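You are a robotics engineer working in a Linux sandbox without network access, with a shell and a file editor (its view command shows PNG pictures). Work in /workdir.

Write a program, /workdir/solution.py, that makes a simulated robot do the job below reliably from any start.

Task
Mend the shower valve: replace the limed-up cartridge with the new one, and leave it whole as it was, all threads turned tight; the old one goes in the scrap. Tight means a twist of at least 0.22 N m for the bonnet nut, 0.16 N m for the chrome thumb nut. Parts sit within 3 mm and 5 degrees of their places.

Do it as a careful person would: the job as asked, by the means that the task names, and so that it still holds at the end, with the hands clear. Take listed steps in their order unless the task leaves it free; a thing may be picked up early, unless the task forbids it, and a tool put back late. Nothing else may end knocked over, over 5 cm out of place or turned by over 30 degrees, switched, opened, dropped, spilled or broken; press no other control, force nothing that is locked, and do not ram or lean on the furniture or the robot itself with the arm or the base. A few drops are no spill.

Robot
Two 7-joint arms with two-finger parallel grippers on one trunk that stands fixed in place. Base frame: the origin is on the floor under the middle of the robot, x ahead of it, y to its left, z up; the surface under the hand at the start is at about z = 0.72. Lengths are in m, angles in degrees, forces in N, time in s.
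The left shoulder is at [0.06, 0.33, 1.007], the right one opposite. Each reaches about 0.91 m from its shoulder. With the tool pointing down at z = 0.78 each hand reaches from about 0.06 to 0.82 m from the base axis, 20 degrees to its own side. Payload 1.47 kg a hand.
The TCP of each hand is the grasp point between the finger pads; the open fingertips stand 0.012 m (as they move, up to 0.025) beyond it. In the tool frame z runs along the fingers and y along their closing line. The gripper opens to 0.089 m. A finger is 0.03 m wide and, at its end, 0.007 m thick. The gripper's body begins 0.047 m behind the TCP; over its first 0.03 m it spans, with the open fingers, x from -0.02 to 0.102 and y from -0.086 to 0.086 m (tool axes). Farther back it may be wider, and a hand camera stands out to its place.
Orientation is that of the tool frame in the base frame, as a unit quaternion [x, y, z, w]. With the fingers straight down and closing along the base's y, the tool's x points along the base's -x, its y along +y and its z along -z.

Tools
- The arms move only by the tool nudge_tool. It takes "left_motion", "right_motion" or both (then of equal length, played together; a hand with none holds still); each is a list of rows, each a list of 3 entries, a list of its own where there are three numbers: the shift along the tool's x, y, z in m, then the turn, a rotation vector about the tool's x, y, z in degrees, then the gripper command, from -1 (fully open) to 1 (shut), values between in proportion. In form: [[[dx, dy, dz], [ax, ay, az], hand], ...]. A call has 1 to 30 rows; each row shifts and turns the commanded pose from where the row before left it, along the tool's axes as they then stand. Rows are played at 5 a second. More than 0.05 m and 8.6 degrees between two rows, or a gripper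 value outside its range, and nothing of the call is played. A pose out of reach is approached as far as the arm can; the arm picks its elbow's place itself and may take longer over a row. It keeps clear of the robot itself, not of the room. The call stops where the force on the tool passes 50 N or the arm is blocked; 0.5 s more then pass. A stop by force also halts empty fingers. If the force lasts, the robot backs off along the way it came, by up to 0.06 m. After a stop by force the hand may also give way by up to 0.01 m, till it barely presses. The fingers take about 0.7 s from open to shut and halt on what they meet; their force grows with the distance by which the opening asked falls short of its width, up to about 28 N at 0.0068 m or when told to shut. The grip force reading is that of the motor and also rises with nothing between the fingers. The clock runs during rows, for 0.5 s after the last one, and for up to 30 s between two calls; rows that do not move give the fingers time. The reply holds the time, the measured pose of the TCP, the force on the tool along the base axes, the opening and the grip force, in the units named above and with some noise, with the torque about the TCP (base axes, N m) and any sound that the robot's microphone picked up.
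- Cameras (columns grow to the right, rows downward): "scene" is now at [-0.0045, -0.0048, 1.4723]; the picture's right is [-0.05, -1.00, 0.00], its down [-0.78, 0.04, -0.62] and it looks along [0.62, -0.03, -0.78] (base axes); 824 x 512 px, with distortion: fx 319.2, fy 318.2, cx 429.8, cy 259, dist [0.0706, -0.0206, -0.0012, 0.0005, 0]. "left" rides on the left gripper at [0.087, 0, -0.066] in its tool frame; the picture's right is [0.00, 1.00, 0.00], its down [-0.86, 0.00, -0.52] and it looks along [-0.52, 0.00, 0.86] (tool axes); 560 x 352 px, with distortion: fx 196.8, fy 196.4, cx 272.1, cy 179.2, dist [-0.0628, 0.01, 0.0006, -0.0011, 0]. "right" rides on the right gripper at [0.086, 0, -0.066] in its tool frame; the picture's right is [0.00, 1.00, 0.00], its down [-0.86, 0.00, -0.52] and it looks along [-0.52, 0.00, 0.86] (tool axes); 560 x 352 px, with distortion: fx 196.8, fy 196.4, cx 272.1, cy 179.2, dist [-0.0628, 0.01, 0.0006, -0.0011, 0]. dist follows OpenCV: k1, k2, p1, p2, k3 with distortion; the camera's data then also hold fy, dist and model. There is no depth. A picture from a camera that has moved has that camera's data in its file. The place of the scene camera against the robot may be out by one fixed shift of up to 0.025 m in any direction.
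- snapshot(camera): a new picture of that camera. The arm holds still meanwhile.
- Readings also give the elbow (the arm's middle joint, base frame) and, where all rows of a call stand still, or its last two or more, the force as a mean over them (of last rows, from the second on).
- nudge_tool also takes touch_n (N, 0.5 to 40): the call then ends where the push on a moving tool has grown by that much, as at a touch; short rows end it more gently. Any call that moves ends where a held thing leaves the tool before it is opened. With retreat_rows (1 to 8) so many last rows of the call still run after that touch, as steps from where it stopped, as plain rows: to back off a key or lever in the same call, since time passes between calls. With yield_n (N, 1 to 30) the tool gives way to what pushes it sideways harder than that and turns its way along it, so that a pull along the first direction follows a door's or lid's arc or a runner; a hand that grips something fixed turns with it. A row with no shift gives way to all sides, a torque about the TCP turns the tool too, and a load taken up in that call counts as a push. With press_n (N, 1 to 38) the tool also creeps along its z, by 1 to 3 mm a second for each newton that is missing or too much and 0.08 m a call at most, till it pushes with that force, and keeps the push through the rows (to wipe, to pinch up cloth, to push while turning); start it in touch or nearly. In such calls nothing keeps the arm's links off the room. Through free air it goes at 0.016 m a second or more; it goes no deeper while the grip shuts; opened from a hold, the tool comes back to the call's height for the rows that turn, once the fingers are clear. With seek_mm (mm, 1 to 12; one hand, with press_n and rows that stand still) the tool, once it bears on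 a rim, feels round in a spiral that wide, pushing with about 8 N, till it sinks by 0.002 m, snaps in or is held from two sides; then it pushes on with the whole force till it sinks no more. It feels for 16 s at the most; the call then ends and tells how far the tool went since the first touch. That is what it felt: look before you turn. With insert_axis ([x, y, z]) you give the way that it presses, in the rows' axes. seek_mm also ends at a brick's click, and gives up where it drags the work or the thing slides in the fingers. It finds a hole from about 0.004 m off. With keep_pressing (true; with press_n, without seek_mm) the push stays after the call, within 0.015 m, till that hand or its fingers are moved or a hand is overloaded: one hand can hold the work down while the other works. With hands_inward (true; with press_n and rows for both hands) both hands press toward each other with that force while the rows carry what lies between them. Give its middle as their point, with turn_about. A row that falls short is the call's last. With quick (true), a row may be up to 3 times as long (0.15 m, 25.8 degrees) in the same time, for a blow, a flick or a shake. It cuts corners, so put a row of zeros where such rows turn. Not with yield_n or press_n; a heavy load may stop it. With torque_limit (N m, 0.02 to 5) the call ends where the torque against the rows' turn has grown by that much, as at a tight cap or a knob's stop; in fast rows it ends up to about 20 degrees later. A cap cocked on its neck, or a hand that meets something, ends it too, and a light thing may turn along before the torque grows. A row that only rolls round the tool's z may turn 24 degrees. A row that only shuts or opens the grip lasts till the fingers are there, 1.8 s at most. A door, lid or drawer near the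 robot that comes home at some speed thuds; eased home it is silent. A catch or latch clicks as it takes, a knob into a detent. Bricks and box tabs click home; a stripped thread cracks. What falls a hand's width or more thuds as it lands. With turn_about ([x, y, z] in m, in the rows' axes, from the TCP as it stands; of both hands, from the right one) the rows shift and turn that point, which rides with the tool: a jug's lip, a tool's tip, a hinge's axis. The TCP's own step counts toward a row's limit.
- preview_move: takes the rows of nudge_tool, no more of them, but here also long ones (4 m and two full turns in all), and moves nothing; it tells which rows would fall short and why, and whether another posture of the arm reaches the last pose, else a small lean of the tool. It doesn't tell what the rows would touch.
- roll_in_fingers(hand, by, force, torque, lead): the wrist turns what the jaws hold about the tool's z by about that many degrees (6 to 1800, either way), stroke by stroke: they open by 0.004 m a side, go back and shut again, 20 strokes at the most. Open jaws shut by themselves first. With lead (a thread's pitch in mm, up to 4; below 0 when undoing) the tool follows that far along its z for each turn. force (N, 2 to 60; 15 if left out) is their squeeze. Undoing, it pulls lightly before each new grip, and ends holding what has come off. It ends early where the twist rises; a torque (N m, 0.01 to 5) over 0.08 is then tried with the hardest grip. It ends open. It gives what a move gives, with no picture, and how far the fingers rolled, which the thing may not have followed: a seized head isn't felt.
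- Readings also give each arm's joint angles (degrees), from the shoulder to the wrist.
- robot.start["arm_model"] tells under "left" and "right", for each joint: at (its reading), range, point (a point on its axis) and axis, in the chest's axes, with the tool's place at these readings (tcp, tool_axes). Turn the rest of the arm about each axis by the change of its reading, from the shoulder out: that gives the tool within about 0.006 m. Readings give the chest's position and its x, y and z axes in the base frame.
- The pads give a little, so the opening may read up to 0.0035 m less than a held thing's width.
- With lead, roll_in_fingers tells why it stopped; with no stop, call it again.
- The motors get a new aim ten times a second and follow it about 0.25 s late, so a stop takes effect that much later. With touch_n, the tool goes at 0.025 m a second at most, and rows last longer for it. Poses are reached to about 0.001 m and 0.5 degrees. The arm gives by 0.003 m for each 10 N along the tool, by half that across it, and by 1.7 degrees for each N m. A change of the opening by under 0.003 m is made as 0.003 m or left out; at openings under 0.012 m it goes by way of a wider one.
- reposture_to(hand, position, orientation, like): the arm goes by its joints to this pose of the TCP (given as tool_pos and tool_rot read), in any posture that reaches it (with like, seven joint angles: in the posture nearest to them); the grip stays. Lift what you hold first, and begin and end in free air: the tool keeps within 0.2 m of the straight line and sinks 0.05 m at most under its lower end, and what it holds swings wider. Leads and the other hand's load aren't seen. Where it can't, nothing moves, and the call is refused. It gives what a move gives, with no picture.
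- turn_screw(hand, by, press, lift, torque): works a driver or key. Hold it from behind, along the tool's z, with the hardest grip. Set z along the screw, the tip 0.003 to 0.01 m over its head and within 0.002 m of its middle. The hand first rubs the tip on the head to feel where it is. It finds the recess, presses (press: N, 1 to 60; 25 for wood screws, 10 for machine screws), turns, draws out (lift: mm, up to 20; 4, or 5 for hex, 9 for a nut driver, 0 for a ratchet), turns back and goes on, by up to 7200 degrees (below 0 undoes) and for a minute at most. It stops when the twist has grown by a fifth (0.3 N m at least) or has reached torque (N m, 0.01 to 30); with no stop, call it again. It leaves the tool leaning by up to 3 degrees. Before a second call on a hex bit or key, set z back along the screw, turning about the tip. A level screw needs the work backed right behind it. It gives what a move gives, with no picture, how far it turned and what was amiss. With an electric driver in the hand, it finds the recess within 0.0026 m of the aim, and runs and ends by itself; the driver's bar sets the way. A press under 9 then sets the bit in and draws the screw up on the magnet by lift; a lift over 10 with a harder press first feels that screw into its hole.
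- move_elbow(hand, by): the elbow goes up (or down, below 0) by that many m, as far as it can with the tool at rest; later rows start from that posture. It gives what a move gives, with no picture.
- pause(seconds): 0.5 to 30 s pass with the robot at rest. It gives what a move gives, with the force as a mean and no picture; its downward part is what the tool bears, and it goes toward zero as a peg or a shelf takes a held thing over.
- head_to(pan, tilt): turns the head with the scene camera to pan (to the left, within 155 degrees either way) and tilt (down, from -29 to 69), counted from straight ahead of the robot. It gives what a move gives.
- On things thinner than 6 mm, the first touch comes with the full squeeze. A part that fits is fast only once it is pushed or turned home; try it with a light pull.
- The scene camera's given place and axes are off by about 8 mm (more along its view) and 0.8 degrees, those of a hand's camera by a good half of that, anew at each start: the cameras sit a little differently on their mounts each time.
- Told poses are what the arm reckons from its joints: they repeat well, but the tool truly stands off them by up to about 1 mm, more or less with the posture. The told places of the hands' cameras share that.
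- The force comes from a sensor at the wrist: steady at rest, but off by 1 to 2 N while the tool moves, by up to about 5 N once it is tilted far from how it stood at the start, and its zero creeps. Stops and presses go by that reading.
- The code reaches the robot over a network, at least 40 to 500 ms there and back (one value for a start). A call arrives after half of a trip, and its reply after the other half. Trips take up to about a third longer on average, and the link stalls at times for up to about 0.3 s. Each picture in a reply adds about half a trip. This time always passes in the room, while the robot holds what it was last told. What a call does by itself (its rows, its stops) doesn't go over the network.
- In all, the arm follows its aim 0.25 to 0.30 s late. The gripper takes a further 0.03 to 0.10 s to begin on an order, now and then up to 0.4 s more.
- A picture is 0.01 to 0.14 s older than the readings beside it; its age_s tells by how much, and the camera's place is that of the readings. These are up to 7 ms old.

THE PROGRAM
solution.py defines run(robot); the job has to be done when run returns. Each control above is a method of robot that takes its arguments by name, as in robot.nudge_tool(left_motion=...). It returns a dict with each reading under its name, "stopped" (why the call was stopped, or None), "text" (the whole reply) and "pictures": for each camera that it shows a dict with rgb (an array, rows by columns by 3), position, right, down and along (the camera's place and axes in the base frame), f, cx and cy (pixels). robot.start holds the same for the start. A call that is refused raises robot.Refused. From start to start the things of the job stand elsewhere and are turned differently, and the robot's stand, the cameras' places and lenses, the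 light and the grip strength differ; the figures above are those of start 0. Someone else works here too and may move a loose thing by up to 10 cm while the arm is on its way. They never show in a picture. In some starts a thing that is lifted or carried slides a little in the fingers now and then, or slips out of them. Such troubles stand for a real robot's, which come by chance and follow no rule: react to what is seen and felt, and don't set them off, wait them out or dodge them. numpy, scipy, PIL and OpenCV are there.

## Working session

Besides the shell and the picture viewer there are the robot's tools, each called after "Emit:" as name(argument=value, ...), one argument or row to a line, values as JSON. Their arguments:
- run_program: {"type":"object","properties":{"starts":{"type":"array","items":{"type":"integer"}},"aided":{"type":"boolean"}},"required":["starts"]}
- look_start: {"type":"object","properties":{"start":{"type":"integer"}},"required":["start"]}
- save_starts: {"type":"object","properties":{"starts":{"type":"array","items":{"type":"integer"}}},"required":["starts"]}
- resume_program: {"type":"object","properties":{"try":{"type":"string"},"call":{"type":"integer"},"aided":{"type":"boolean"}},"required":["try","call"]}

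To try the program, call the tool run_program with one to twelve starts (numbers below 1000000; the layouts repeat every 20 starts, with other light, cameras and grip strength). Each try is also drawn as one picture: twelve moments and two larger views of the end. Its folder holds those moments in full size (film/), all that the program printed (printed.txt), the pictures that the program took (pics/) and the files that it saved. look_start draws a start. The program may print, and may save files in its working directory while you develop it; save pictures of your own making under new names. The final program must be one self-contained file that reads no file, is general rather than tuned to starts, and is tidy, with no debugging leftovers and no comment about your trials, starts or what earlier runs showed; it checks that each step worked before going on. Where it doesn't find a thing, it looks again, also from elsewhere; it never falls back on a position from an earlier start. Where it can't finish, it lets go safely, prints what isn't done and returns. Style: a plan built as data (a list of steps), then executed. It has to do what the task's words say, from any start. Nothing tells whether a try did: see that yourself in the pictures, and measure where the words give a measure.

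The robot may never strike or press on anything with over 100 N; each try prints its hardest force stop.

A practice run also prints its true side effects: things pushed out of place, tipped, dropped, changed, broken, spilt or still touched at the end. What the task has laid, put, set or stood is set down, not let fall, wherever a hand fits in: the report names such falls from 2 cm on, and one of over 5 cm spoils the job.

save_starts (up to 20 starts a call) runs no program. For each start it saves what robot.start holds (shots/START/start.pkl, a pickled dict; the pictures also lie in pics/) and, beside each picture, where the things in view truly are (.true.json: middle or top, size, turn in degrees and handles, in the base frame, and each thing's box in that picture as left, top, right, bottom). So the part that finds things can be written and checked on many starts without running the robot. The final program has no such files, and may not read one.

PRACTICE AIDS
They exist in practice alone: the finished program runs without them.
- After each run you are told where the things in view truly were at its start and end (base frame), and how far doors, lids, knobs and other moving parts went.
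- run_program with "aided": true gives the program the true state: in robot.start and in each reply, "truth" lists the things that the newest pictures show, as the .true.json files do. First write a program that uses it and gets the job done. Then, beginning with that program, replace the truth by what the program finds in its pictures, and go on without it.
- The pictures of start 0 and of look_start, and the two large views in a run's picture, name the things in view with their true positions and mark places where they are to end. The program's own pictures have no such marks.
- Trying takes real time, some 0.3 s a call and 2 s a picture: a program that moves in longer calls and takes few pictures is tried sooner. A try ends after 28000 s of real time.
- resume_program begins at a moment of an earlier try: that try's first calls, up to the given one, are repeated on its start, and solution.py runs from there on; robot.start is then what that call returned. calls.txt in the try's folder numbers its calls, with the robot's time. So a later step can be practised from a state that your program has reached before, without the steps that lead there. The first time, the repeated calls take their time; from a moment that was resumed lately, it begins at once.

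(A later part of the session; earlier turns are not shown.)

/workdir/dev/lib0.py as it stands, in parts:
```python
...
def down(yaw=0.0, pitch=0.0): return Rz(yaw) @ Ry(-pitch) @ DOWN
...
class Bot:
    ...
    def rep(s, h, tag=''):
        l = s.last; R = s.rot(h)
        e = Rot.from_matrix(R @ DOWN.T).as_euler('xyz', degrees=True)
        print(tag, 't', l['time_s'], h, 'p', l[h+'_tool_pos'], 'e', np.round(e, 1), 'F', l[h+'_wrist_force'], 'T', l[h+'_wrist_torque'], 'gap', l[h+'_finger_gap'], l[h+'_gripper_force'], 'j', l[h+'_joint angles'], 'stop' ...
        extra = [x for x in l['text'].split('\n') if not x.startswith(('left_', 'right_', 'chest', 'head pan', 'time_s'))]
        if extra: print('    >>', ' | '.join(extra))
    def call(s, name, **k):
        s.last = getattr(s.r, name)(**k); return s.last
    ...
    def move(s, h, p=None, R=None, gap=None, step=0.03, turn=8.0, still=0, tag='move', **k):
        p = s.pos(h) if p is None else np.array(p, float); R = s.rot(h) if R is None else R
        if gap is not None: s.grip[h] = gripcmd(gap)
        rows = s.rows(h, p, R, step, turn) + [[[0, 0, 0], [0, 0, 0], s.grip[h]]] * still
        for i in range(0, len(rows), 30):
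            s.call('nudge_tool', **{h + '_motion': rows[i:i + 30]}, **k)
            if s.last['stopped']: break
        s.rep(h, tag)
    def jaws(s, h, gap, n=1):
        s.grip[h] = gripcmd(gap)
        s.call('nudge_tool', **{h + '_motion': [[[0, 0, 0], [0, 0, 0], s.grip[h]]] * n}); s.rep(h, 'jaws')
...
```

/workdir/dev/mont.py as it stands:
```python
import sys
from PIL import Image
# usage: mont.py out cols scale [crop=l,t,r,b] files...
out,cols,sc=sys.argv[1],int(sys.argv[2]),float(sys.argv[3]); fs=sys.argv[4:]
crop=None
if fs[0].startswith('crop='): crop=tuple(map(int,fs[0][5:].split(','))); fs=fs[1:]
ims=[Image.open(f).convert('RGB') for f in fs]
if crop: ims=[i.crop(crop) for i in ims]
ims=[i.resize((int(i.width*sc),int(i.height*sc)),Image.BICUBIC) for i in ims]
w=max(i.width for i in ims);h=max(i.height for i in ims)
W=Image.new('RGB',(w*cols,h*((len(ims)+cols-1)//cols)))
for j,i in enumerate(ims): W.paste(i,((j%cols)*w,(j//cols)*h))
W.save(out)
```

View /workdir/pics/a.png

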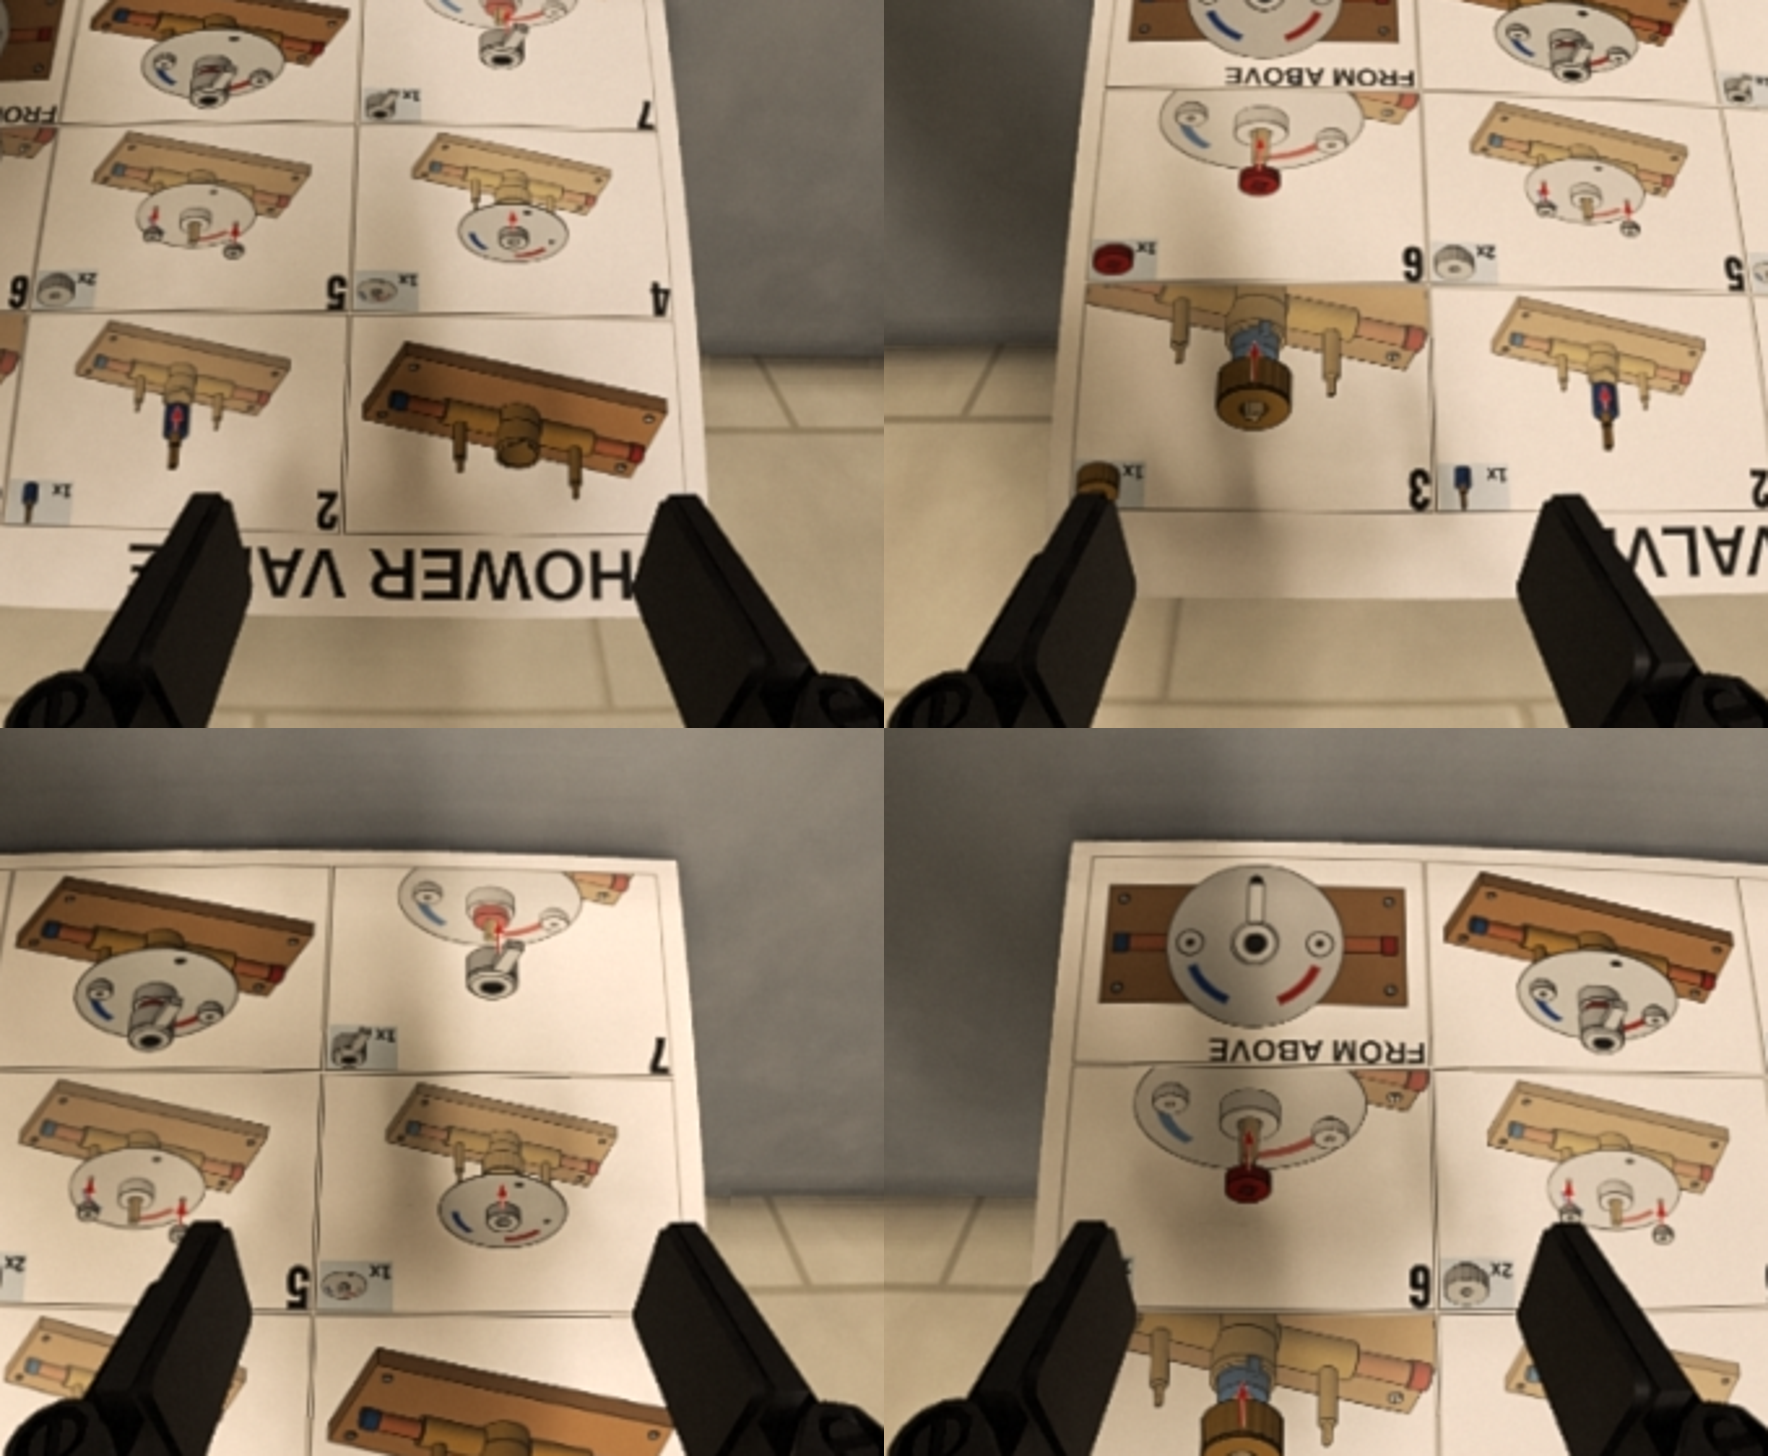

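View /workdir/pics/b.png

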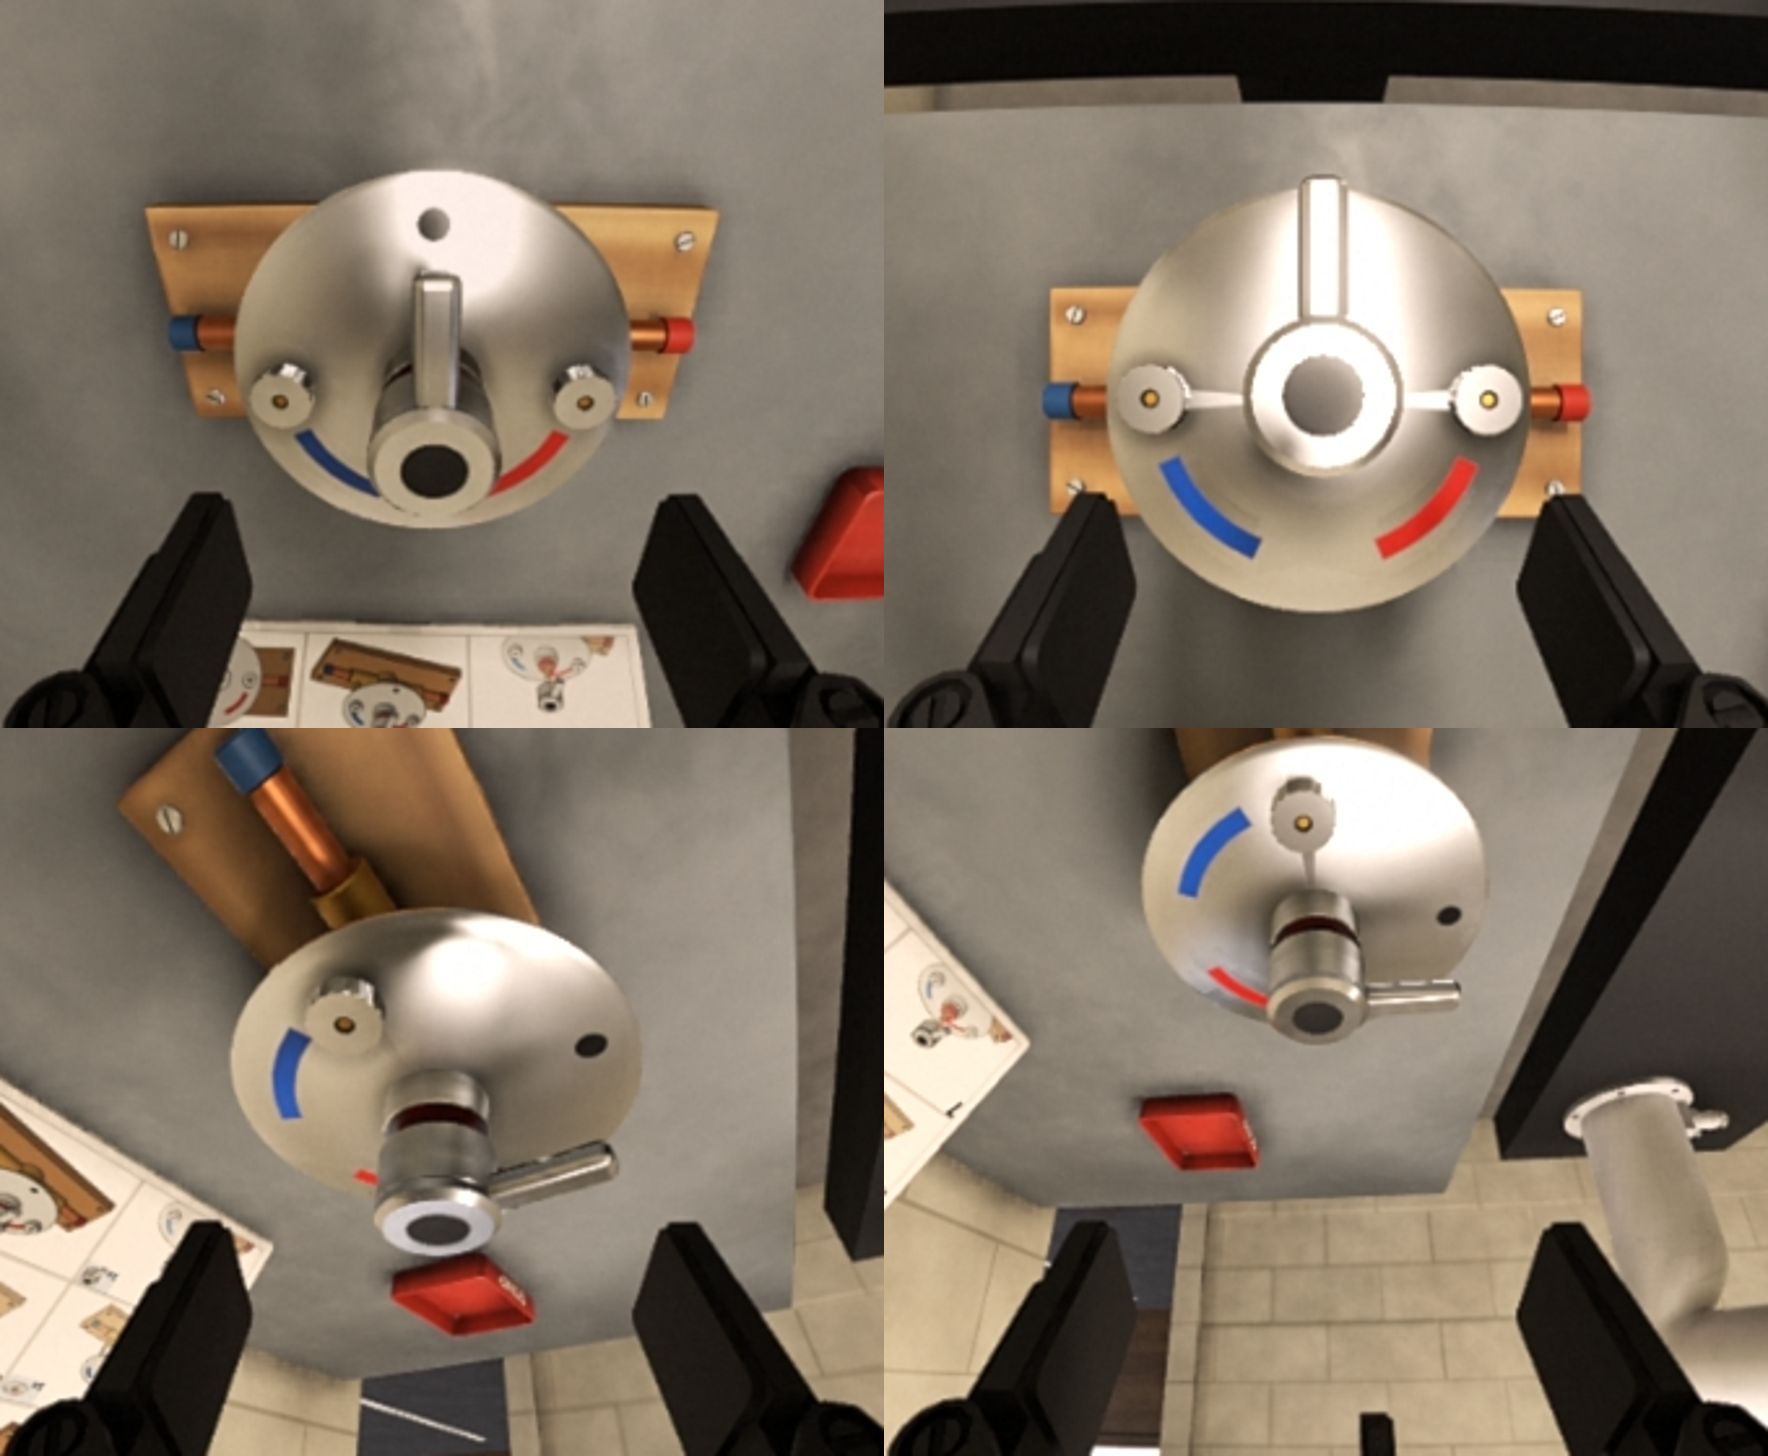

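View /workdir/pics/c.png

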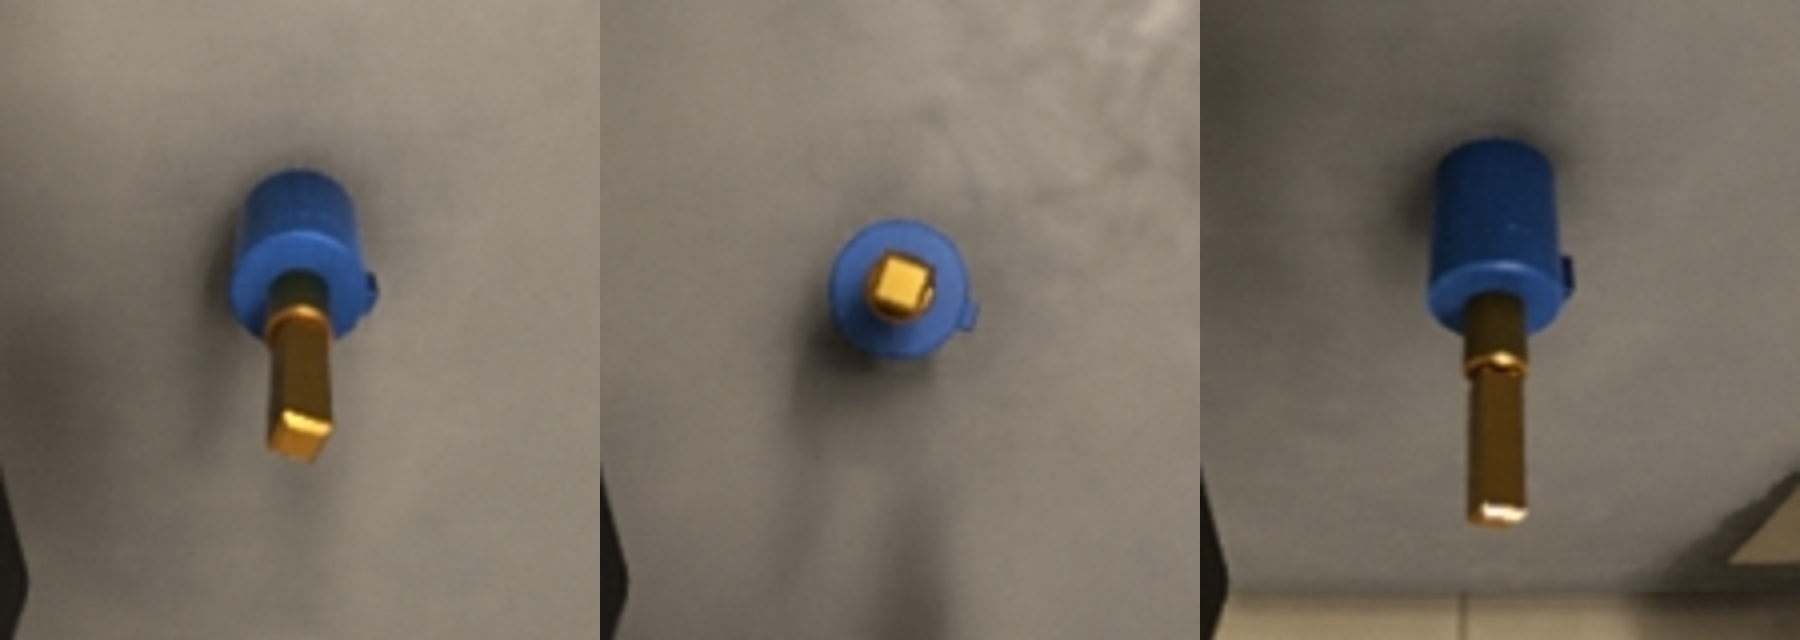

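```bash
cd /workdir/dev && python3 - <<'EOF'
s=open('lib0.py').read()
s=s.replace("""        if extra: print('    >>', ' | '.join(extra))""","""        extra = [x for x in extra if 'joints allow' not in x]
        if extra: print('    >>', ' | '.join(extra))""")
s=s.replace("""'j', l[h+'_joint angles'], 'stop', l['stopped'])""","""'j7', l[h+'_joint angles'][6], l['stopped'] or '')""")
open('lib0.py','w').write(s)
EOF
cat > e2.py <<'EOF'
def run(robot):
    b = Bot(robot)
    h='left'
    b.move(h, [0.45,0.25,0.80], down())
    b.call('pause',seconds=1); b.rep(h,'pause')
    b.jaws(h,0.089,3)
    b.move(h, [0.45,0.25,0.80], down())
    b.call('pause',seconds=1); b.rep(h,'pause')
    b.move(h, [0.45,0.25,0.80], down(), still=2)
    b.move(h, [0.45,0.25,0.80], down(), still=2)
    for g in [0.089,0.07,0.055,0.045,0.035,0.024,0.012,0.0]:
        b.move(h,[0.45,0.25,0.752],down(),gap=g,still=4,tag='gap%.3f'%g)
        b.move(h,[0.45,0.25,0.725],down(),step=0.001,touch_n=3,tag='   touch')
        b.move(h,[0.45,0.25,0.752],down(),tag='   up')
    print(b.last['text'])
    print(robot.preview_move(left_motion=[[[0,0,0.0],[0,0,90],0]])['text'])
EOF
cat lib0.py e2.py > ../solution.py
```

```text
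(no output)
```

Emit:
run_program(
  starts=[0],
  aided=true,
)

```text
start 0: the program ran to its end; ended at 57 s after 32 calls; force stops 0; side effects: none; picture: runs/004_start0/film.png
truly, at the start (base frame, m): new cartridge middle [0.526, -0.301, 0.77], turned -111.0 degrees; face plate middle [0.525, -0.05, 0.814], turned -90.0 degrees; shower handle middle [0.505, -0.05, 0.85], turned -90.0 degrees; chrome thumb nut middle [0.525, 0.01, 0.814], turned -90.0 degrees; chrome thumb nut middle [0.525, -0.11, 0.814], turned -90.0 degrees; scrap top [0.685, 0.31, 0.724], turned -90.0 degrees
truly, at the end (base frame, m): new cartridge middle [0.526, -0.301, 0.77], turned -111.0 degrees; face plate middle [0.525, -0.05, 0.814], turned -90.0 degrees; shower handle middle [0.505, -0.05, 0.85], turned -90.0 degrees; chrome thumb nut middle [0.525, 0.01, 0.814], turned -90.0 degrees; chrome thumb nut middle [0.525, -0.11, 0.814], turned -90.0 degrees; scrap top [0.685, 0.31, 0.724], turned -90.0 degrees; scrap tray middle [0.685, 0.31, 0.735], turned -90.0 degrees
 0.7521] e [ 0.   0.  -0.3] F [-0.1, 0.1, 0.2] T [-0.02, -0.01, 0.0] gap 0.0241 0.1 j7 -171.4 
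gap0.012 t 48.0 left p [0.4501, 0.2501, 0.752] e [0.  0.1 0.1] F [0.0, 0.3, 0.1] T [-0.05, 0.0, 0.0] gap 0.012 0.0 j7 -170.9 
   touch t 50.5 left p [0.4504, 0.25, 0.7448] e [0.  0.1 0.1] F [-0.2, 0.0, 1.1] T [0.0, -0.06, 0.01] gap 0.012 0.1 j7 -171.1 stopped in row 9 (left hand): the force on the tool changed by as much as was asked; the commanded pose now lies on the row's line, as far along as the tool got
    >> stopped in row 9 (left hand): the force on the tool changed by as much as was asked; the commanded pose now lies on the row's line, as far along as the tool got
   up t 51.3 left p [0.45, 0.2502, 0.7516] e [0.  0.  0.2] F [-0.4, 0.2, 0.2] T [-0.03, -0.05, 0.01] gap 0.012 0.1 j7 -170.8 
gap0.000 t 53.0 left p [0.4502, 0.2498, 0.7526] e [ 0.   0.  -0.3] F [0.3, 0.3, 0.1] T [-0.04, 0.04, 0.0] gap 0.0 22.4 j7 -171.2 
   touch t 55.7 left p [0.4495, 0.2499, 0.744] e [ 0.   0.  -0.3] F [-0.1, 0.1, 0.4] T [-0.02, -0.01, 0.0] gap 0.0 22.8 j7 -171.5 stopped in row 10 (left hand): the force on the tool changed by as much as was asked; the commanded pose now lies on the row's line, as far along as the tool got
    >> stopped in row 10 (left hand): the force on the tool changed by as much as was asked; the commanded pose now lies on the row's line, as far along as the tool got
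   up t 56.5 left p [0.45, 0.25, 0.7517] e [0.  0.  0.2] F [-0.2, -0.2, -0.1] T [0.03, -0.03, 0.0] gap 0.0 22.5 j7 -170.7 
time_s: 56.5
left_tool_pos: [0.45, 0.25, 0.7517]
left_tool_rot: [-0.002, 1.0, 0.0, 0.0]
left_wrist_force: [-0.2, -0.2, -0.1]
left_wrist_torque: [0.03, -0.03, 0.0]
left_finger_gap: 0.0
left_gripper_force: 22.5
left_joint angles: [18.3, 12.6, -6.2, 144.0, 3.4, 23.5, -170.7]
left_elbow: [0.1711, 0.299, 1.2821]
right_tool_pos: [0.4027, -0.228, 1.0414]
right_tool_rot: [0.001, 1.0, 0.0, 0.0]
right_wrist_force: [0.2, 0.1, -0.2]
right_wrist_torque: [-0.03, 0.03, 0.0]
right_finger_gap: 0.0888
right_gripper_force: 0.0
right_joint angles: [77.1, -37.7, -45.5, 126.3, -26.1, 82.9, -138.2]
right_elbow: [0.0632, -0.4847, 1.2611]
left joints allow a turn about the tool's z of: [10.0, -360.0]
chest position: [0.0001, 0.0, 1.0068]
chest axes: [[1.0, 0.0, 0.0], [0.0, 1.0, 0.0], [0.0, 0.0, 1.0]]
head pan, tilt: [-2.8, 51.6]
left hand would fall short: row 1 (row 1: joint 7 at its end (1 is at the shoulder); short by 0.0 m and 31.0 degrees; another posture of the arm reaches the last pose)
```

```bash
cd /workdir; grep -v '   up' runs/004_start0/printed.txt | head -34
```

```text
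move t 3.0 left p [0.4502, 0.2508, 0.7993] e [0.  0.  0.2] F [0.2, 0.2, 0.4] T [-0.03, 0.03, -0.01] gap 0.0888 0.1 j7 -171.3 
pause t 4.6 left p [0.4502, 0.2504, 0.7995] e [-0.  -0.1  0.2] F [0.2, 0.1, 0.4] T [-0.02, 0.02, 0.0] gap 0.0888 0.0 j7 -171.2 
jaws t 5.9 left p [0.4502, 0.2504, 0.7996] e [-0.  -0.1  0.2] F [0.2, 0.2, 0.3] T [-0.02, 0.03, 0.0] gap 0.0888 0.2 j7 -171.2 
move t 6.8 left p [0.4503, 0.2489, 0.7996] e [ 0.  -0.1 -0.3] F [0.0, -0.2, 0.2] T [0.04, 0.01, 0.0] gap 0.0888 0.1 j7 -171.5 
pause t 8.4 left p [0.4503, 0.249, 0.7995] e [ 0.  -0.1 -0.3] F [0.1, -0.3, 0.2] T [0.04, 0.02, 0.0] gap 0.0888 0.1 j7 -171.5 
move t 9.7 left p [0.4501, 0.2502, 0.8008] e [-0.  -0.1  0.2] F [0.0, -0.3, 0.4] T [0.05, 0.01, 0.0] gap 0.0888 0.0 j7 -171.0 
move t 10.9 left p [0.4494, 0.2499, 0.7995] e [ 0.1  0.3 -0.3] F [0.1, 0.1, 0.3] T [-0.01, 0.01, 0.0] gap 0.0888 0.0 j7 -171.8 
gap0.089 t 12.8 left p [0.4501, 0.2501, 0.7518] e [-0.  -0.1  0.2] F [0.1, 0.4, 0.2] T [-0.06, 0.0, 0.0] gap 0.0888 0.0 j7 -175.0 
   touch t 18.0 left p [0.4505, 0.2499, 0.732] e [-0.  -0.1  0.2] F [-0.2, -0.3, 0.5] T [0.04, -0.02, 0.0] gap 0.0888 0.1 j7 -172.5 stopped in row 23 (left hand): the force on the tool changed by as much as was asked; the commanded pose now lies on the row's line, as far along as the tool got
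    >> stopped in row 23 (left hand): the force on the tool changed by as much as was asked; the commanded pose now lies on the row's line, as far along as the tool got
gap0.070 t 20.5 left p [0.4506, 0.2501, 0.7521] e [-0.  -0.1  0.2] F [0.2, -0.3, 0.6] T [0.06, 0.04, 0.0] gap 0.0699 0.1 j7 -171.3 
   touch t 24.3 left p [0.4506, 0.2501, 0.7383] e [-0.  -0.1  0.2] F [-0.1, -0.2, 0.9] T [0.04, 0.0, 0.01] gap 0.0699 0.0 j7 -172.0 stopped in row 15 (left hand): the force on the tool changed by as much as was asked; the commanded pose now lies on the row's line, as far along as the tool got
    >> stopped in row 15 (left hand): the force on the tool changed by as much as was asked; the commanded pose now lies on the row's line, as far along as the tool got
gap0.055 t 26.8 left p [0.4501, 0.2499, 0.7528] e [-0.  -0.1  0.2] F [0.1, -0.1, 0.5] T [0.02, 0.01, 0.0] gap 0.0549 0.0 j7 -171.1 
   touch t 29.9 left p [0.4498, 0.25, 0.7418] e [-0.  -0.1  0.2] F [-0.2, 0.0, 0.4] T [0.01, -0.03, 0.01] gap 0.0549 0.0 j7 -171.6 stopped in row 13 (left hand): the force on the tool changed by as much as was asked; the commanded pose now lies on the row's line, as far along as the tool got
    >> stopped in row 13 (left hand): the force on the tool changed by as much as was asked; the commanded pose now lies on the row's line, as far along as the tool got
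gap0.045 t 32.5 left p [0.4508, 0.2501, 0.7522] e [-0.  -0.1  0.2] F [0.2, -0.3, 0.3] T [0.04, 0.04, 0.0] gap 0.0449 0.0 j7 -171.1 
   touch t 35.2 left p [0.4505, 0.2499, 0.7432] e [0.  0.  0.2] F [0.2, 0.1, 0.4] T [0.0, 0.02, 0.0] gap 0.0449 0.0 j7 -171.5 stopped in row 11 (left hand): the force on the tool changed by as much as was asked; the commanded pose now lies on the row's line, as far along as the tool got
    >> stopped in row 11 (left hand): the force on the tool changed by as much as was asked; the commanded pose now lies on the row's line, as far along as the tool got
gap0.035 t 37.7 left p [0.4504, 0.25, 0.7526] e [0.  0.5 0.2] F [-0.1, -0.1, 0.2] T [0.01, -0.03, 0.0] gap 0.0348 0.0 j7 -171.1 
   touch t 40.4 left p [0.4502, 0.25, 0.7443] e [0.  0.  0.2] F [0.1, 0.0, 0.1] T [0.0, 0.0, 0.01] gap 0.0348 0.1 j7 -171.3 stopped in row 10 (left hand): the force on the tool changed by as much as was asked; the commanded pose now lies on the row's line, as far along as the tool got
    >> stopped in row 10 (left hand): the force on the tool changed by as much as was asked; the commanded pose now lies on the row's line, as far along as the tool got
gap0.024 t 43.0 left p [0.45, 0.2501, 0.7523] e [0.  0.  0.2] F [0.1, -0.1, 0.1] T [0.01, 0.01, 0.0] gap 0.0241 0.1 j7 -170.9 
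   touch t 45.5 left p [0.4497, 0.25, 0.7449] e [0.  0.  0.2] F [-0.2, -0.2, 0.5] T [0.04, -0.02, 0.01] gap 0.0241 0.1 j7 -171.2 stopped in row 9 (left hand): the force on the tool changed by as much as was asked; the commanded pose now lies on the row's line, as far along as the tool got
    >> stopped in row 9 (left hand): the force on the tool changed by as much as was asked; the commanded pose now lies on the row's line, as far along as the tool got
gap0.012 t 48.0 left p [0.4501, 0.2501, 0.752] e [0.  0.1 0.1] F [0.0, 0.3, 0.1] T [-0.05, 0.0, 0.0] gap 0.012 0.0 j7 -170.9 
   touch t 50.5 left p [0.4504, 0.25, 0.7448] e [0.  0.1 0.1] F [-0.2, 0.0, 1.1] T [0.0, -0.06, 0.01] gap 0.012 0.1 j7 -171.1 stopped in row 9 (left hand): the force on the tool changed by as much as was asked; the commanded pose now lies on the row's line, as far along as the tool got
    >> stopped in row 9 (left hand): the force on the tool changed by as much as was asked; the commanded pose now lies on the row's line, as far along as the tool got
gap0.000 t 53.0 left p [0.4502, 0.2498, 0.7526] e [ 0.   0.  -0.3] F [0.3, 0.3, 0.1] T [-0.04, 0.04, 0.0] gap 0.0 22.4 j7 -171.2 
   touch t 55.7 left p [0.4495, 0.2499, 0.744] e [ 0.   0.  -0.3] F [-0.1, 0.1, 0.4] T [-0.02, -0.01, 0.0] gap 0.0 22.8 j7 -171.5 stopped in row 10 (left hand): the force on the tool changed by as much as was asked; the commanded pose now lies on the row's line, as far along as the tool got
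    >> stopped in row 10 (left hand): the force on the tool changed by as much as was asked; the commanded pose now lies on the row's line, as far along as the tool got
time_s: 56.5
left_tool_pos: [0.45, 0.25, 0.7517]
left_tool_rot: [-0.002, 1.0, 0.0, 0.0]
```

```bash
cd /workdir/dev && cat > lib0.py <<'EOF'
import numpy as np, cv2, pickle
from scipy.spatial.transform import Rotation as Rot

DOWN = np.diag([-1.0, 1.0, -1.0])
def Rz(d): return Rot.from_euler('z', d, degrees=True).as_matrix()
def Ry(d): return Rot.from_euler('y', d, degrees=True).as_matrix()
def Rx(d): return Rot.from_euler('x', d, degrees=True).as_matrix()
def down(yaw=0.0, pitch=0.0): return Rz(yaw) @ Ry(-pitch) @ DOWN
def gripcmd(gap): return float(np.clip(1 - 2 * gap / 0.089, -1, 1))
def tip(gap): return float(np.interp(gap, [0, .012, .024, .035, .045, .055, .07, .089], [.024, .0248, .0249, .0243, .0232, .0218, .0183, .012]))
def short(t): return '; '.join(f"{x['name']} {x.get('centre', x.get('top'))} {x['size']} y{x['yaw']} t{x.get('tilt')}" for x in t)

class Bot:
    verbose = False
    def __init__(s, robot):
        s.r = robot; s.last = robot.start; s.n = 0; s.cmd = {}
        s.grip = {h: (1.0 if s.last[h+'_gripper_force'] > 5 else gripcmd(s.last[h+'_finger_gap'])) for h in ('left', 'right')}
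        for h in ('left', 'right'): s.sync(h)
    def sync(s, h): s.cmd[h] = (s.pos(h), s.rot(h))
    def pos(s, h): return np.array(s.last[h + '_tool_pos'], float)
    def rot(s, h): return Rot.from_quat(s.last[h + '_tool_rot']).as_matrix()
    def rep(s, h, tag=''):
        l = s.last; R = s.rot(h)
        e = Rot.from_matrix(R @ DOWN.T).as_euler('xyz', degrees=True)
        print(f'#{s.n}', tag, 'p', *l[h+'_tool_pos'], 'e', *np.round(e, 1), 'F', *l[h+'_wrist_force'], 'T', *l[h+'_wrist_torque'], 'g', l[h+'_finger_gap'], l[h+'_gripper_force'], 'j7', l[h+'_joint angles'][6])
        extra = [x for x in l['text'].split('\n') if not x.startswith(('left_', 'right_', 'chest', 'head pan', 'time_s')) and 'joints allow' not in x]
        if extra: print('    >>', ' | '.join(extra).replace("; the commanded pose now lies on the row's line, as far along as the tool got", '').replace('the force on the tool changed by as much as was asked', 'touch'))
    def call(s, name, **k):
        s.n += 1
        s.last = getattr(s.r, name)(**k); return s.last
    def rows(s, h, p, R, step=0.03, turn=8.0, n=None):
        p0, R0 = s.cmd[h]
        rv = Rot.from_matrix(R0.T @ R).as_rotvec()
        if n is None:
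            n = max(1, int(np.ceil(max(np.linalg.norm(p - p0) / step, np.degrees(np.linalg.norm(rv)) / turn) - 1e-6)))
        out = []
        for i in range(n):
            Ri = R0 @ Rot.from_rotvec(rv * i / n).as_matrix()
            out.append([(Ri.T @ (p - p0) / n).tolist(), np.degrees(rv / n).tolist(), s.grip[h]])
        return out
    def move(s, h, p=None, R=None, gap=None, step=0.03, turn=8.0, still=0, tag=None, z=None, **k):
        p = s.cmd[h][0].copy() if p is None else np.array(p, float); R = s.cmd[h][1] if R is None else R
        if z is not None: p[2] = z
        if gap is not None: s.grip[h] = gripcmd(gap)
        rows = s.rows(h, p, R, step, turn) + [[[0, 0, 0], [0, 0, 0], s.grip[h]]] * still
        s.cmd[h] = (p, R)
        for i in range(0, len(rows), 30):
            s.call('nudge_tool', **{h + '_motion': rows[i:i + 30]}, **k)
            if s.last['stopped'] or 'out of reach' in s.last['text'] or 'press_n' in k:
                s.sync(h); tag = tag or 'STOP'; break
        if tag: s.rep(h, tag)
    def jaws(s, h, gap, n=1, tag='jaws'):
        s.grip[h] = gripcmd(gap)
        s.call('nudge_tool', **{h + '_motion': [[[0, 0, 0], [0, 0, 0], s.grip[h]]] * n})
        if tag: s.rep(h, tag)
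    def roll(s, h, **k):
        s.call('roll_in_fingers', hand=h, **k); s.sync(h); s.rep(h, 'roll %s' % k)
        s.grip[h] = 1.0 if s.last[h+'_gripper_force'] > 5 else gripcmd(s.last[h+'_finger_gap'])
    def snap(s, cam, name, show=None):
        s.n += 1
        r = s.r.snapshot(camera=cam)
        p = r['pictures'][cam]
        d = dict(p); d['readings'] = {k: v for k, v in s.last.items() if k not in ('pictures',)}; d['truth'] = r.get('truth')
        pickle.dump(d, open(name + '.pkl', 'wb'))
        cv2.imwrite(name + '.png', p['rgb'][:, :, ::-1])
        s.truth = r.get('truth')
        if show is not None and s.truth: print('   truth', name, short([t for t in s.truth if any(w in t['name'] for w in show.split(','))]))
        return p
    def aim(s, h, target, dist, yaw=0.0, pitch=0.0):
        R = down(yaw, pitch)
        al = R @ np.array([-0.52, 0, 0.855])
        cam = np.array(target) - al * dist
        return cam - R @ np.array([0.0865, 0, -0.066]), R
EOF
cat > e3.py <<'EOF'
def run(robot):
    b = Bot(robot)
    h='left'
    V=np.array([0.525,-0.05])
    b.move('right',[0.35,-0.4,1.05],down())
    b.move(h,[*V,0.95],down(),gap=0.06)
    b.snap(h,'a0','')
    b.move(h,z=0.838+tip(0.044),step=0.015,still=2,tag='at handle')
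    b.snap(h,'a1')
    b.jaws(h,0)
    b.jaws(h,0,3)
    for i in range(6):
        b.move(h,z=b.cmd[h][0][2]+0.002*(1+i//2),step=0.001,still=2,tag='pull')
    b.move(h,z=0.93,step=0.01,still=2,tag='up')
    b.snap(h,'a2','handle,ring')
    b.move(h,[V[0]-0.08,V[1]+0.22,0.93],down(20))
    b.move(h,z=0.76)
    b.move(h,z=0.735,step=0.001,touch_n=2,tag='set')
    b.jaws(h,0.06)
    b.move(h,z=0.93)
    b.snap(h,'a3','handle')
    b.move(h,[*V,0.93],down(),gap=0.05)
    b.snap(h,'a4','ring,cart')
    p,R=b.aim(h,[*V,0.84],0.13,0,-31)
    b.move(h,p+[0,0,0.03],R); b.snap(h,'a5')
    b.move(h,[*V,0.93],down())
    b.move(h,z=0.826+tip(0.032),step=0.015,still=2,tag='at ring')
    b.snap(h,'a6')
    b.jaws(h,0)
    for i in range(4):
        b.move(h,z=b.cmd[h][0][2]+0.002*(1+i//2),step=0.001,still=2,tag='pull')
    b.move(h,z=0.92,step=0.01,still=2,tag='up')
    b.snap(h,'a7','ring')
    b.move(h,[V[0]-0.08,V[1]+0.32,0.92],down(20))
    b.move(h,z=0.76)
    b.move(h,z=0.735,step=0.001,touch_n=2,tag='set')
    b.jaws(h,0.05)
    b.move(h,z=0.80)
    b.snap(h,'a8','ring')
    b.move(h,z=0.92)
    b.move(h,[*V,0.92],down(),gap=0.04)
    b.snap(h,'a9','cart')
    b.move(h,[V[0],V[1]+0.06,0.92],down(60))
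    b.move(h,z=0.809+tip(0.024),step=0.015,still=2,tag='at nut')
EOF
cat lib0.py e3.py > ../solution.py
```

```text
(no output)
```

Emit:
run_program(
  starts=[0],
  aided=true,
)

```text
start 0: the program ran to its end; ended at 75 s after 46 calls; force stops 0; side effects: none; picture: runs/005_start0/film.png
truly, at the start (base frame, m): new cartridge middle [0.526, -0.301, 0.77], turned -111.0 degrees; face plate middle [0.525, -0.05, 0.814], turned -90.0 degrees; shower handle middle [0.505, -0.05, 0.85], turned -90.0 degrees; chrome thumb nut middle [0.525, 0.01, 0.814], turned -90.0 degrees; chrome thumb nut middle [0.525, -0.11, 0.814], turned -90.0 degrees; scrap top [0.685, 0.31, 0.724], turned -90.0 degrees
truly, at the end (base frame, m): new cartridge middle [0.526, -0.301, 0.77], turned -111.0 degrees; face plate middle [0.525, -0.05, 0.814], turned -90.0 degrees; stop ring middle [0.445, 0.27, 0.725], turned -70.0 degrees; shower handle middle [0.427, 0.163, 0.735], turned -70.0 degrees; chrome thumb nut middle [0.525, 0.01, 0.814], turned -90.0 degrees; chrome thumb nut middle [0.525, -0.11, 0.814], turned -90.0 degrees; limed-up cartridge middle [0.523, -0.05, 0.806], turned -90.0 degrees; scrap top [0.685, 0.31, 0.724], turned -90.0 degrees; scrap tray middle [0.685, 0.31, 0.735], turned -90.0 degrees; shower valve leaflet middle [0.905, -0.021, 0.853], turned -102.0 degrees
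2 F 0.1 -0.1 -1.5 T 0.02 0.0 0.0 g 0.0436 27.6 j7 -144.9
#13 pull p 0.5248 -0.0497 0.8854 e 0.1 0.1 -0.2 F 0.1 0.1 -1.2 T -0.02 0.0 -0.01 g 0.0436 28.0 j7 -144.8
#14 up p 0.5249 -0.0502 0.9296 e 0.1 0.1 -0.2 F 0.0 0.0 -0.9 T 0.01 0.0 0.01 g 0.0436 27.6 j7 -144.2
   truth a2 shower handle [0.505, -0.05, 0.919] [0.044, 0.084, 0.03] y-90.0 t0
#18 set p 0.4452 0.1702 0.7458 e 0.0 0.0 19.8 F 0.3 -0.1 0.0 T 0.01 -0.01 0.0 g 0.0436 27.5 j7 -146.3
    >> stopped in row 17 (left hand): touch
#19 jaws p 0.4451 0.1702 0.7458 e 0.0 0.0 19.8 F -0.2 0.1 0.2 T -0.01 -0.04 0.0 g 0.0601 0.1 j7 -146.3
   truth a3 shower handle [0.427, 0.163, 0.735] [0.044, 0.084, 0.03] y-70.0 t0
   truth a4 new cartridge [0.526, -0.301, 0.77] [0.035, 0.039, 0.1] y-111.0 t0; stop ring [0.525, -0.05, 0.83] [0.032, 0.032, 0.011] y-90.0 t0; limed-up cartridge [0.523, -0.05, 0.806] [0.035, 0.039, 0.1] y-90.0 t0
#24 STOP p 0.5543 -0.049 0.9064 e 0.0 23.2 0.1 F -0.1 0.0 0.3 T 0.0 -0.02 0.0 g 0.0501 0.1 j7 -146.7
    >> left hand out of reach, approached as far as the arm can: row 4 (row 4: the arm is stretched; short by 0.013 m and 8.0 degrees)
#27 at ring p 0.5245 -0.0504 0.8503 e -0.2 0.0 0.1 F 0.1 -0.2 0.3 T 0.02 0.01 0.0 g 0.0501 0.1 j7 -142.1
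#29 jaws p 0.5246 -0.0504 0.8504 e -0.2 0.0 0.1 F 0.1 -0.3 0.3 T 0.03 0.0 0.0 g 0.0316 28.0 j7 -142.1
#30 pull p 0.5245 -0.0503 0.8522 e -0.2 0.0 0.1 F -0.1 -0.1 -0.1 T 0.02 -0.02 0.0 g 0.0316 27.9 j7 -142.1
#31 pull p 0.5256 -0.0504 0.8542 e -0.2 0.0 0.1 F -0.1 0.1 -0.1 T -0.02 0.01 0.0 g 0.0316 28.3 j7 -142.1
#32 pull p 0.525 -0.0502 0.8584 e -0.2 0.0 0.1 F -0.3 0.0 -0.1 T 0.0 -0.05 0.0 g 0.0316 27.5 j7 -142.1
#33 pull p 0.5248 -0.05 0.862 e -0.2 0.0 0.1 F -0.1 0.0 0.1 T 0.0 -0.02 0.0 g 0.0316 27.4 j7 -142.1
#34 up p 0.5246 -0.0505 0.9199 e -0.2 0.0 0.1 F -0.1 0.1 0.2 T -0.02 -0.02 0.0 g 0.0316 28.0 j7 -142.4
   truth a7 stop ring [0.525, -0.051, 0.899] [0.032, 0.032, 0.011] y-90.0 t0
#38 set p 0.4447 0.27 0.7462 e -0.2 0.0 20.0 F -0.2 0.1 0.4 T -0.02 -0.04 0.02 g 0.0316 28.3 j7 -159.3
    >> stopped in row 16 (left hand): touch
#39 jaws p 0.4447 0.27 0.7462 e -0.2 0.0 20.0 F -0.3 0.1 0.2 T -0.01 -0.06 0.01 g 0.0497 0.1 j7 -159.3
   truth a8 stop ring [0.445, 0.27, 0.725] [0.032, 0.032, 0.011] y-70.0 t0
   truth a9 new cartridge [0.526, -0.301, 0.77] [0.035, 0.039, 0.1] y-111.0 t0; limed-up cartridge [0.523, -0.05, 0.806] [0.035, 0.039, 0.1] y-90.0 t0
#46 at nut p 0.5255 0.009 0.8333 e 0.1 -0.1 59.9 F 0.1 -0.1 0.1 T 0.02 0.01 0.0 g 0.0396 0.0 j7 -91.3
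```

```bash
cd /workdir; R=runs/005_start0; head -28 $R/printed.txt; python3 dev/mont.py pics/a.png 4 1.6 crop=140,90,420,352 $R/a[1-8].png
```

```text
   truth a0 new cartridge [0.526, -0.301, 0.77] [0.035, 0.039, 0.1] y-111.0 t0; face plate [0.525, -0.05, 0.814] [0.163, 0.164, 0.02] y-90.0 t0; shower handle [0.505, -0.05, 0.85] [0.044, 0.084, 0.03] y-90.0 t0; chrome thumb nut [0.525, 0.01, 0.814] [0.024, 0.024, 0.014] y-90.0 t0; chrome thumb nut [0.525, -0.11, 0.814] [0.024, 0.024, 0.014] y-90.0 t0; scrap [0.685, 0.31, 0.724] [0.14, 0.1] y-90.0 tNone; shower valve leaflet [0.905, -0.021, 0.853] [0.42, 0.193, 0.265] y-102.0 t0
#4 at handle p 0.525 -0.0501 0.8614 e 0.1 0.1 -0.2 F 0.0 0.0 0.2 T 0.01 0.0 0.0 g 0.0601 0.0 j7 -145.2
#6 jaws p 0.525 -0.0501 0.8614 e -0.0 0.1 -0.2 F 0.0 -0.1 0.2 T 0.0 0.01 0.0 g 0.0436 27.6 j7 -145.2
#7 jaws p 0.525 -0.0501 0.8614 e -0.0 0.1 -0.2 F -0.1 -0.1 0.2 T 0.02 0.0 0.0 g 0.0436 27.9 j7 -145.2
#8 pull p 0.525 -0.0501 0.8629 e 0.1 0.1 -0.2 F -0.1 0.0 -1.5 T 0.01 -0.02 0.0 g 0.0436 27.8 j7 -145.2
#9 pull p 0.5248 -0.05 0.8646 e 0.1 0.1 -0.2 F -0.1 0.1 -1.1 T -0.01 -0.03 0.0 g 0.0436 27.9 j7 -145.1
#10 pull p 0.5248 -0.0498 0.8692 e 0.1 0.1 -0.2 F 0.3 0.2 -0.9 T -0.03 0.03 0.0 g 0.0436 27.6 j7 -145.0
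#11 pull p 0.5249 -0.0498 0.8734 e 0.1 0.1 -0.2 F 0.1 0.1 -1.3 T -0.02 0.0 0.0 g 0.0436 27.7 j7 -145.0
#12 pull p 0.525 -0.0499 0.8794 e 0.1 0.1 -0.2 F 0.1 -0.1 -1.5 T 0.02 0.0 0.0 g 0.0436 27.6 j7 -144.9
#13 pull p 0.5248 -0.0497 0.8854 e 0.1 0.1 -0.2 F 0.1 0.1 -1.2 T -0.02 0.0 -0.01 g 0.0436 28.0 j7 -144.8
#14 up p 0.5249 -0.0502 0.9296 e 0.1 0.1 -0.2 F 0.0 0.0 -0.9 T 0.01 0.0 0.01 g 0.0436 27.6 j7 -144.2
   truth a2 shower handle [0.505, -0.05, 0.919] [0.044, 0.084, 0.03] y-90.0 t0
#18 set p 0.4452 0.1702 0.7458 e 0.0 0.0 19.8 F 0.3 -0.1 0.0 T 0.01 -0.01 0.0 g 0.0436 27.5 j7 -146.3
    >> stopped in row 17 (left hand): touch
#19 jaws p 0.4451 0.1702 0.7458 e 0.0 0.0 19.8 F -0.2 0.1 0.2 T -0.01 -0.04 0.0 g 0.0601 0.1 j7 -146.3
   truth a3 shower handle [0.427, 0.163, 0.735] [0.044, 0.084, 0.03] y-70.0 t0
   truth a4 new cartridge [0.526, -0.301, 0.77] [0.035, 0.039, 0.1] y-111.0 t0; stop ring [0.525, -0.05, 0.83] [0.032, 0.032, 0.011] y-90.0 t0; limed-up cartridge [0.523, -0.05, 0.806] [0.035, 0.039, 0.1] y-90.0 t0
#24 STOP p 0.5543 -0.049 0.9064 e 0.0 23.2 0.1 F -0.1 0.0 0.3 T 0.0 -0.02 0.0 g 0.0501 0.1 j7 -146.7
    >> left hand out of reach, approached as far as the arm can: row 4 (row 4: the arm is stretched; short by 0.013 m and 8.0 degrees)
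#27 at ring p 0.5245 -0.0504 0.8503 e -0.2 0.0 0.1 F 0.1 -0.2 0.3 T 0.02 0.01 0.0 g 0.0501 0.1 j7 -142.1
#29 jaws p 0.5246 -0.0504 0.8504 e -0.2 0.0 0.1 F 0.1 -0.3 0.3 T 0.03 0.0 0.0 g 0.0316 28.0 j7 -142.1
#30 pull p 0.5245 -0.0503 0.8522 e -0.2 0.0 0.1 F -0.1 -0.1 -0.1 T 0.02 -0.02 0.0 g 0.0316 27.9 j7 -142.1
#31 pull p 0.5256 -0.0504 0.8542 e -0.2 0.0 0.1 F -0.1 0.1 -0.1 T -0.02 0.01 0.0 g 0.0316 28.3 j7 -142.1
#32 pull p 0.525 -0.0502 0.8584 e -0.2 0.0 0.1 F -0.3 0.0 -0.1 T 0.0 -0.05 0.0 g 0.0316 27.5 j7 -142.1
#33 pull p 0.5248 -0.05 0.862 e -0.2 0.0 0.1 F -0.1 0.0 0.1 T 0.0 -0.02 0.0 g 0.0316 27.4 j7 -142.1
#34 up p 0.5246 -0.0505 0.9199 e -0.2 0.0 0.1 F -0.1 0.1 0.2 T -0.02 -0.02 0.0 g 0.0316 28.0 j7 -142.4
   truth a7 stop ring [0.525, -0.051, 0.899] [0.032, 0.032, 0.011] y-90.0 t0
#38 set p 0.4447 0.27 0.7462 e -0.2 0.0 20.0 F -0.2 0.1 0.4 T -0.02 -0.04 0.02 g 0.0316 28.3 j7 -159.3
```

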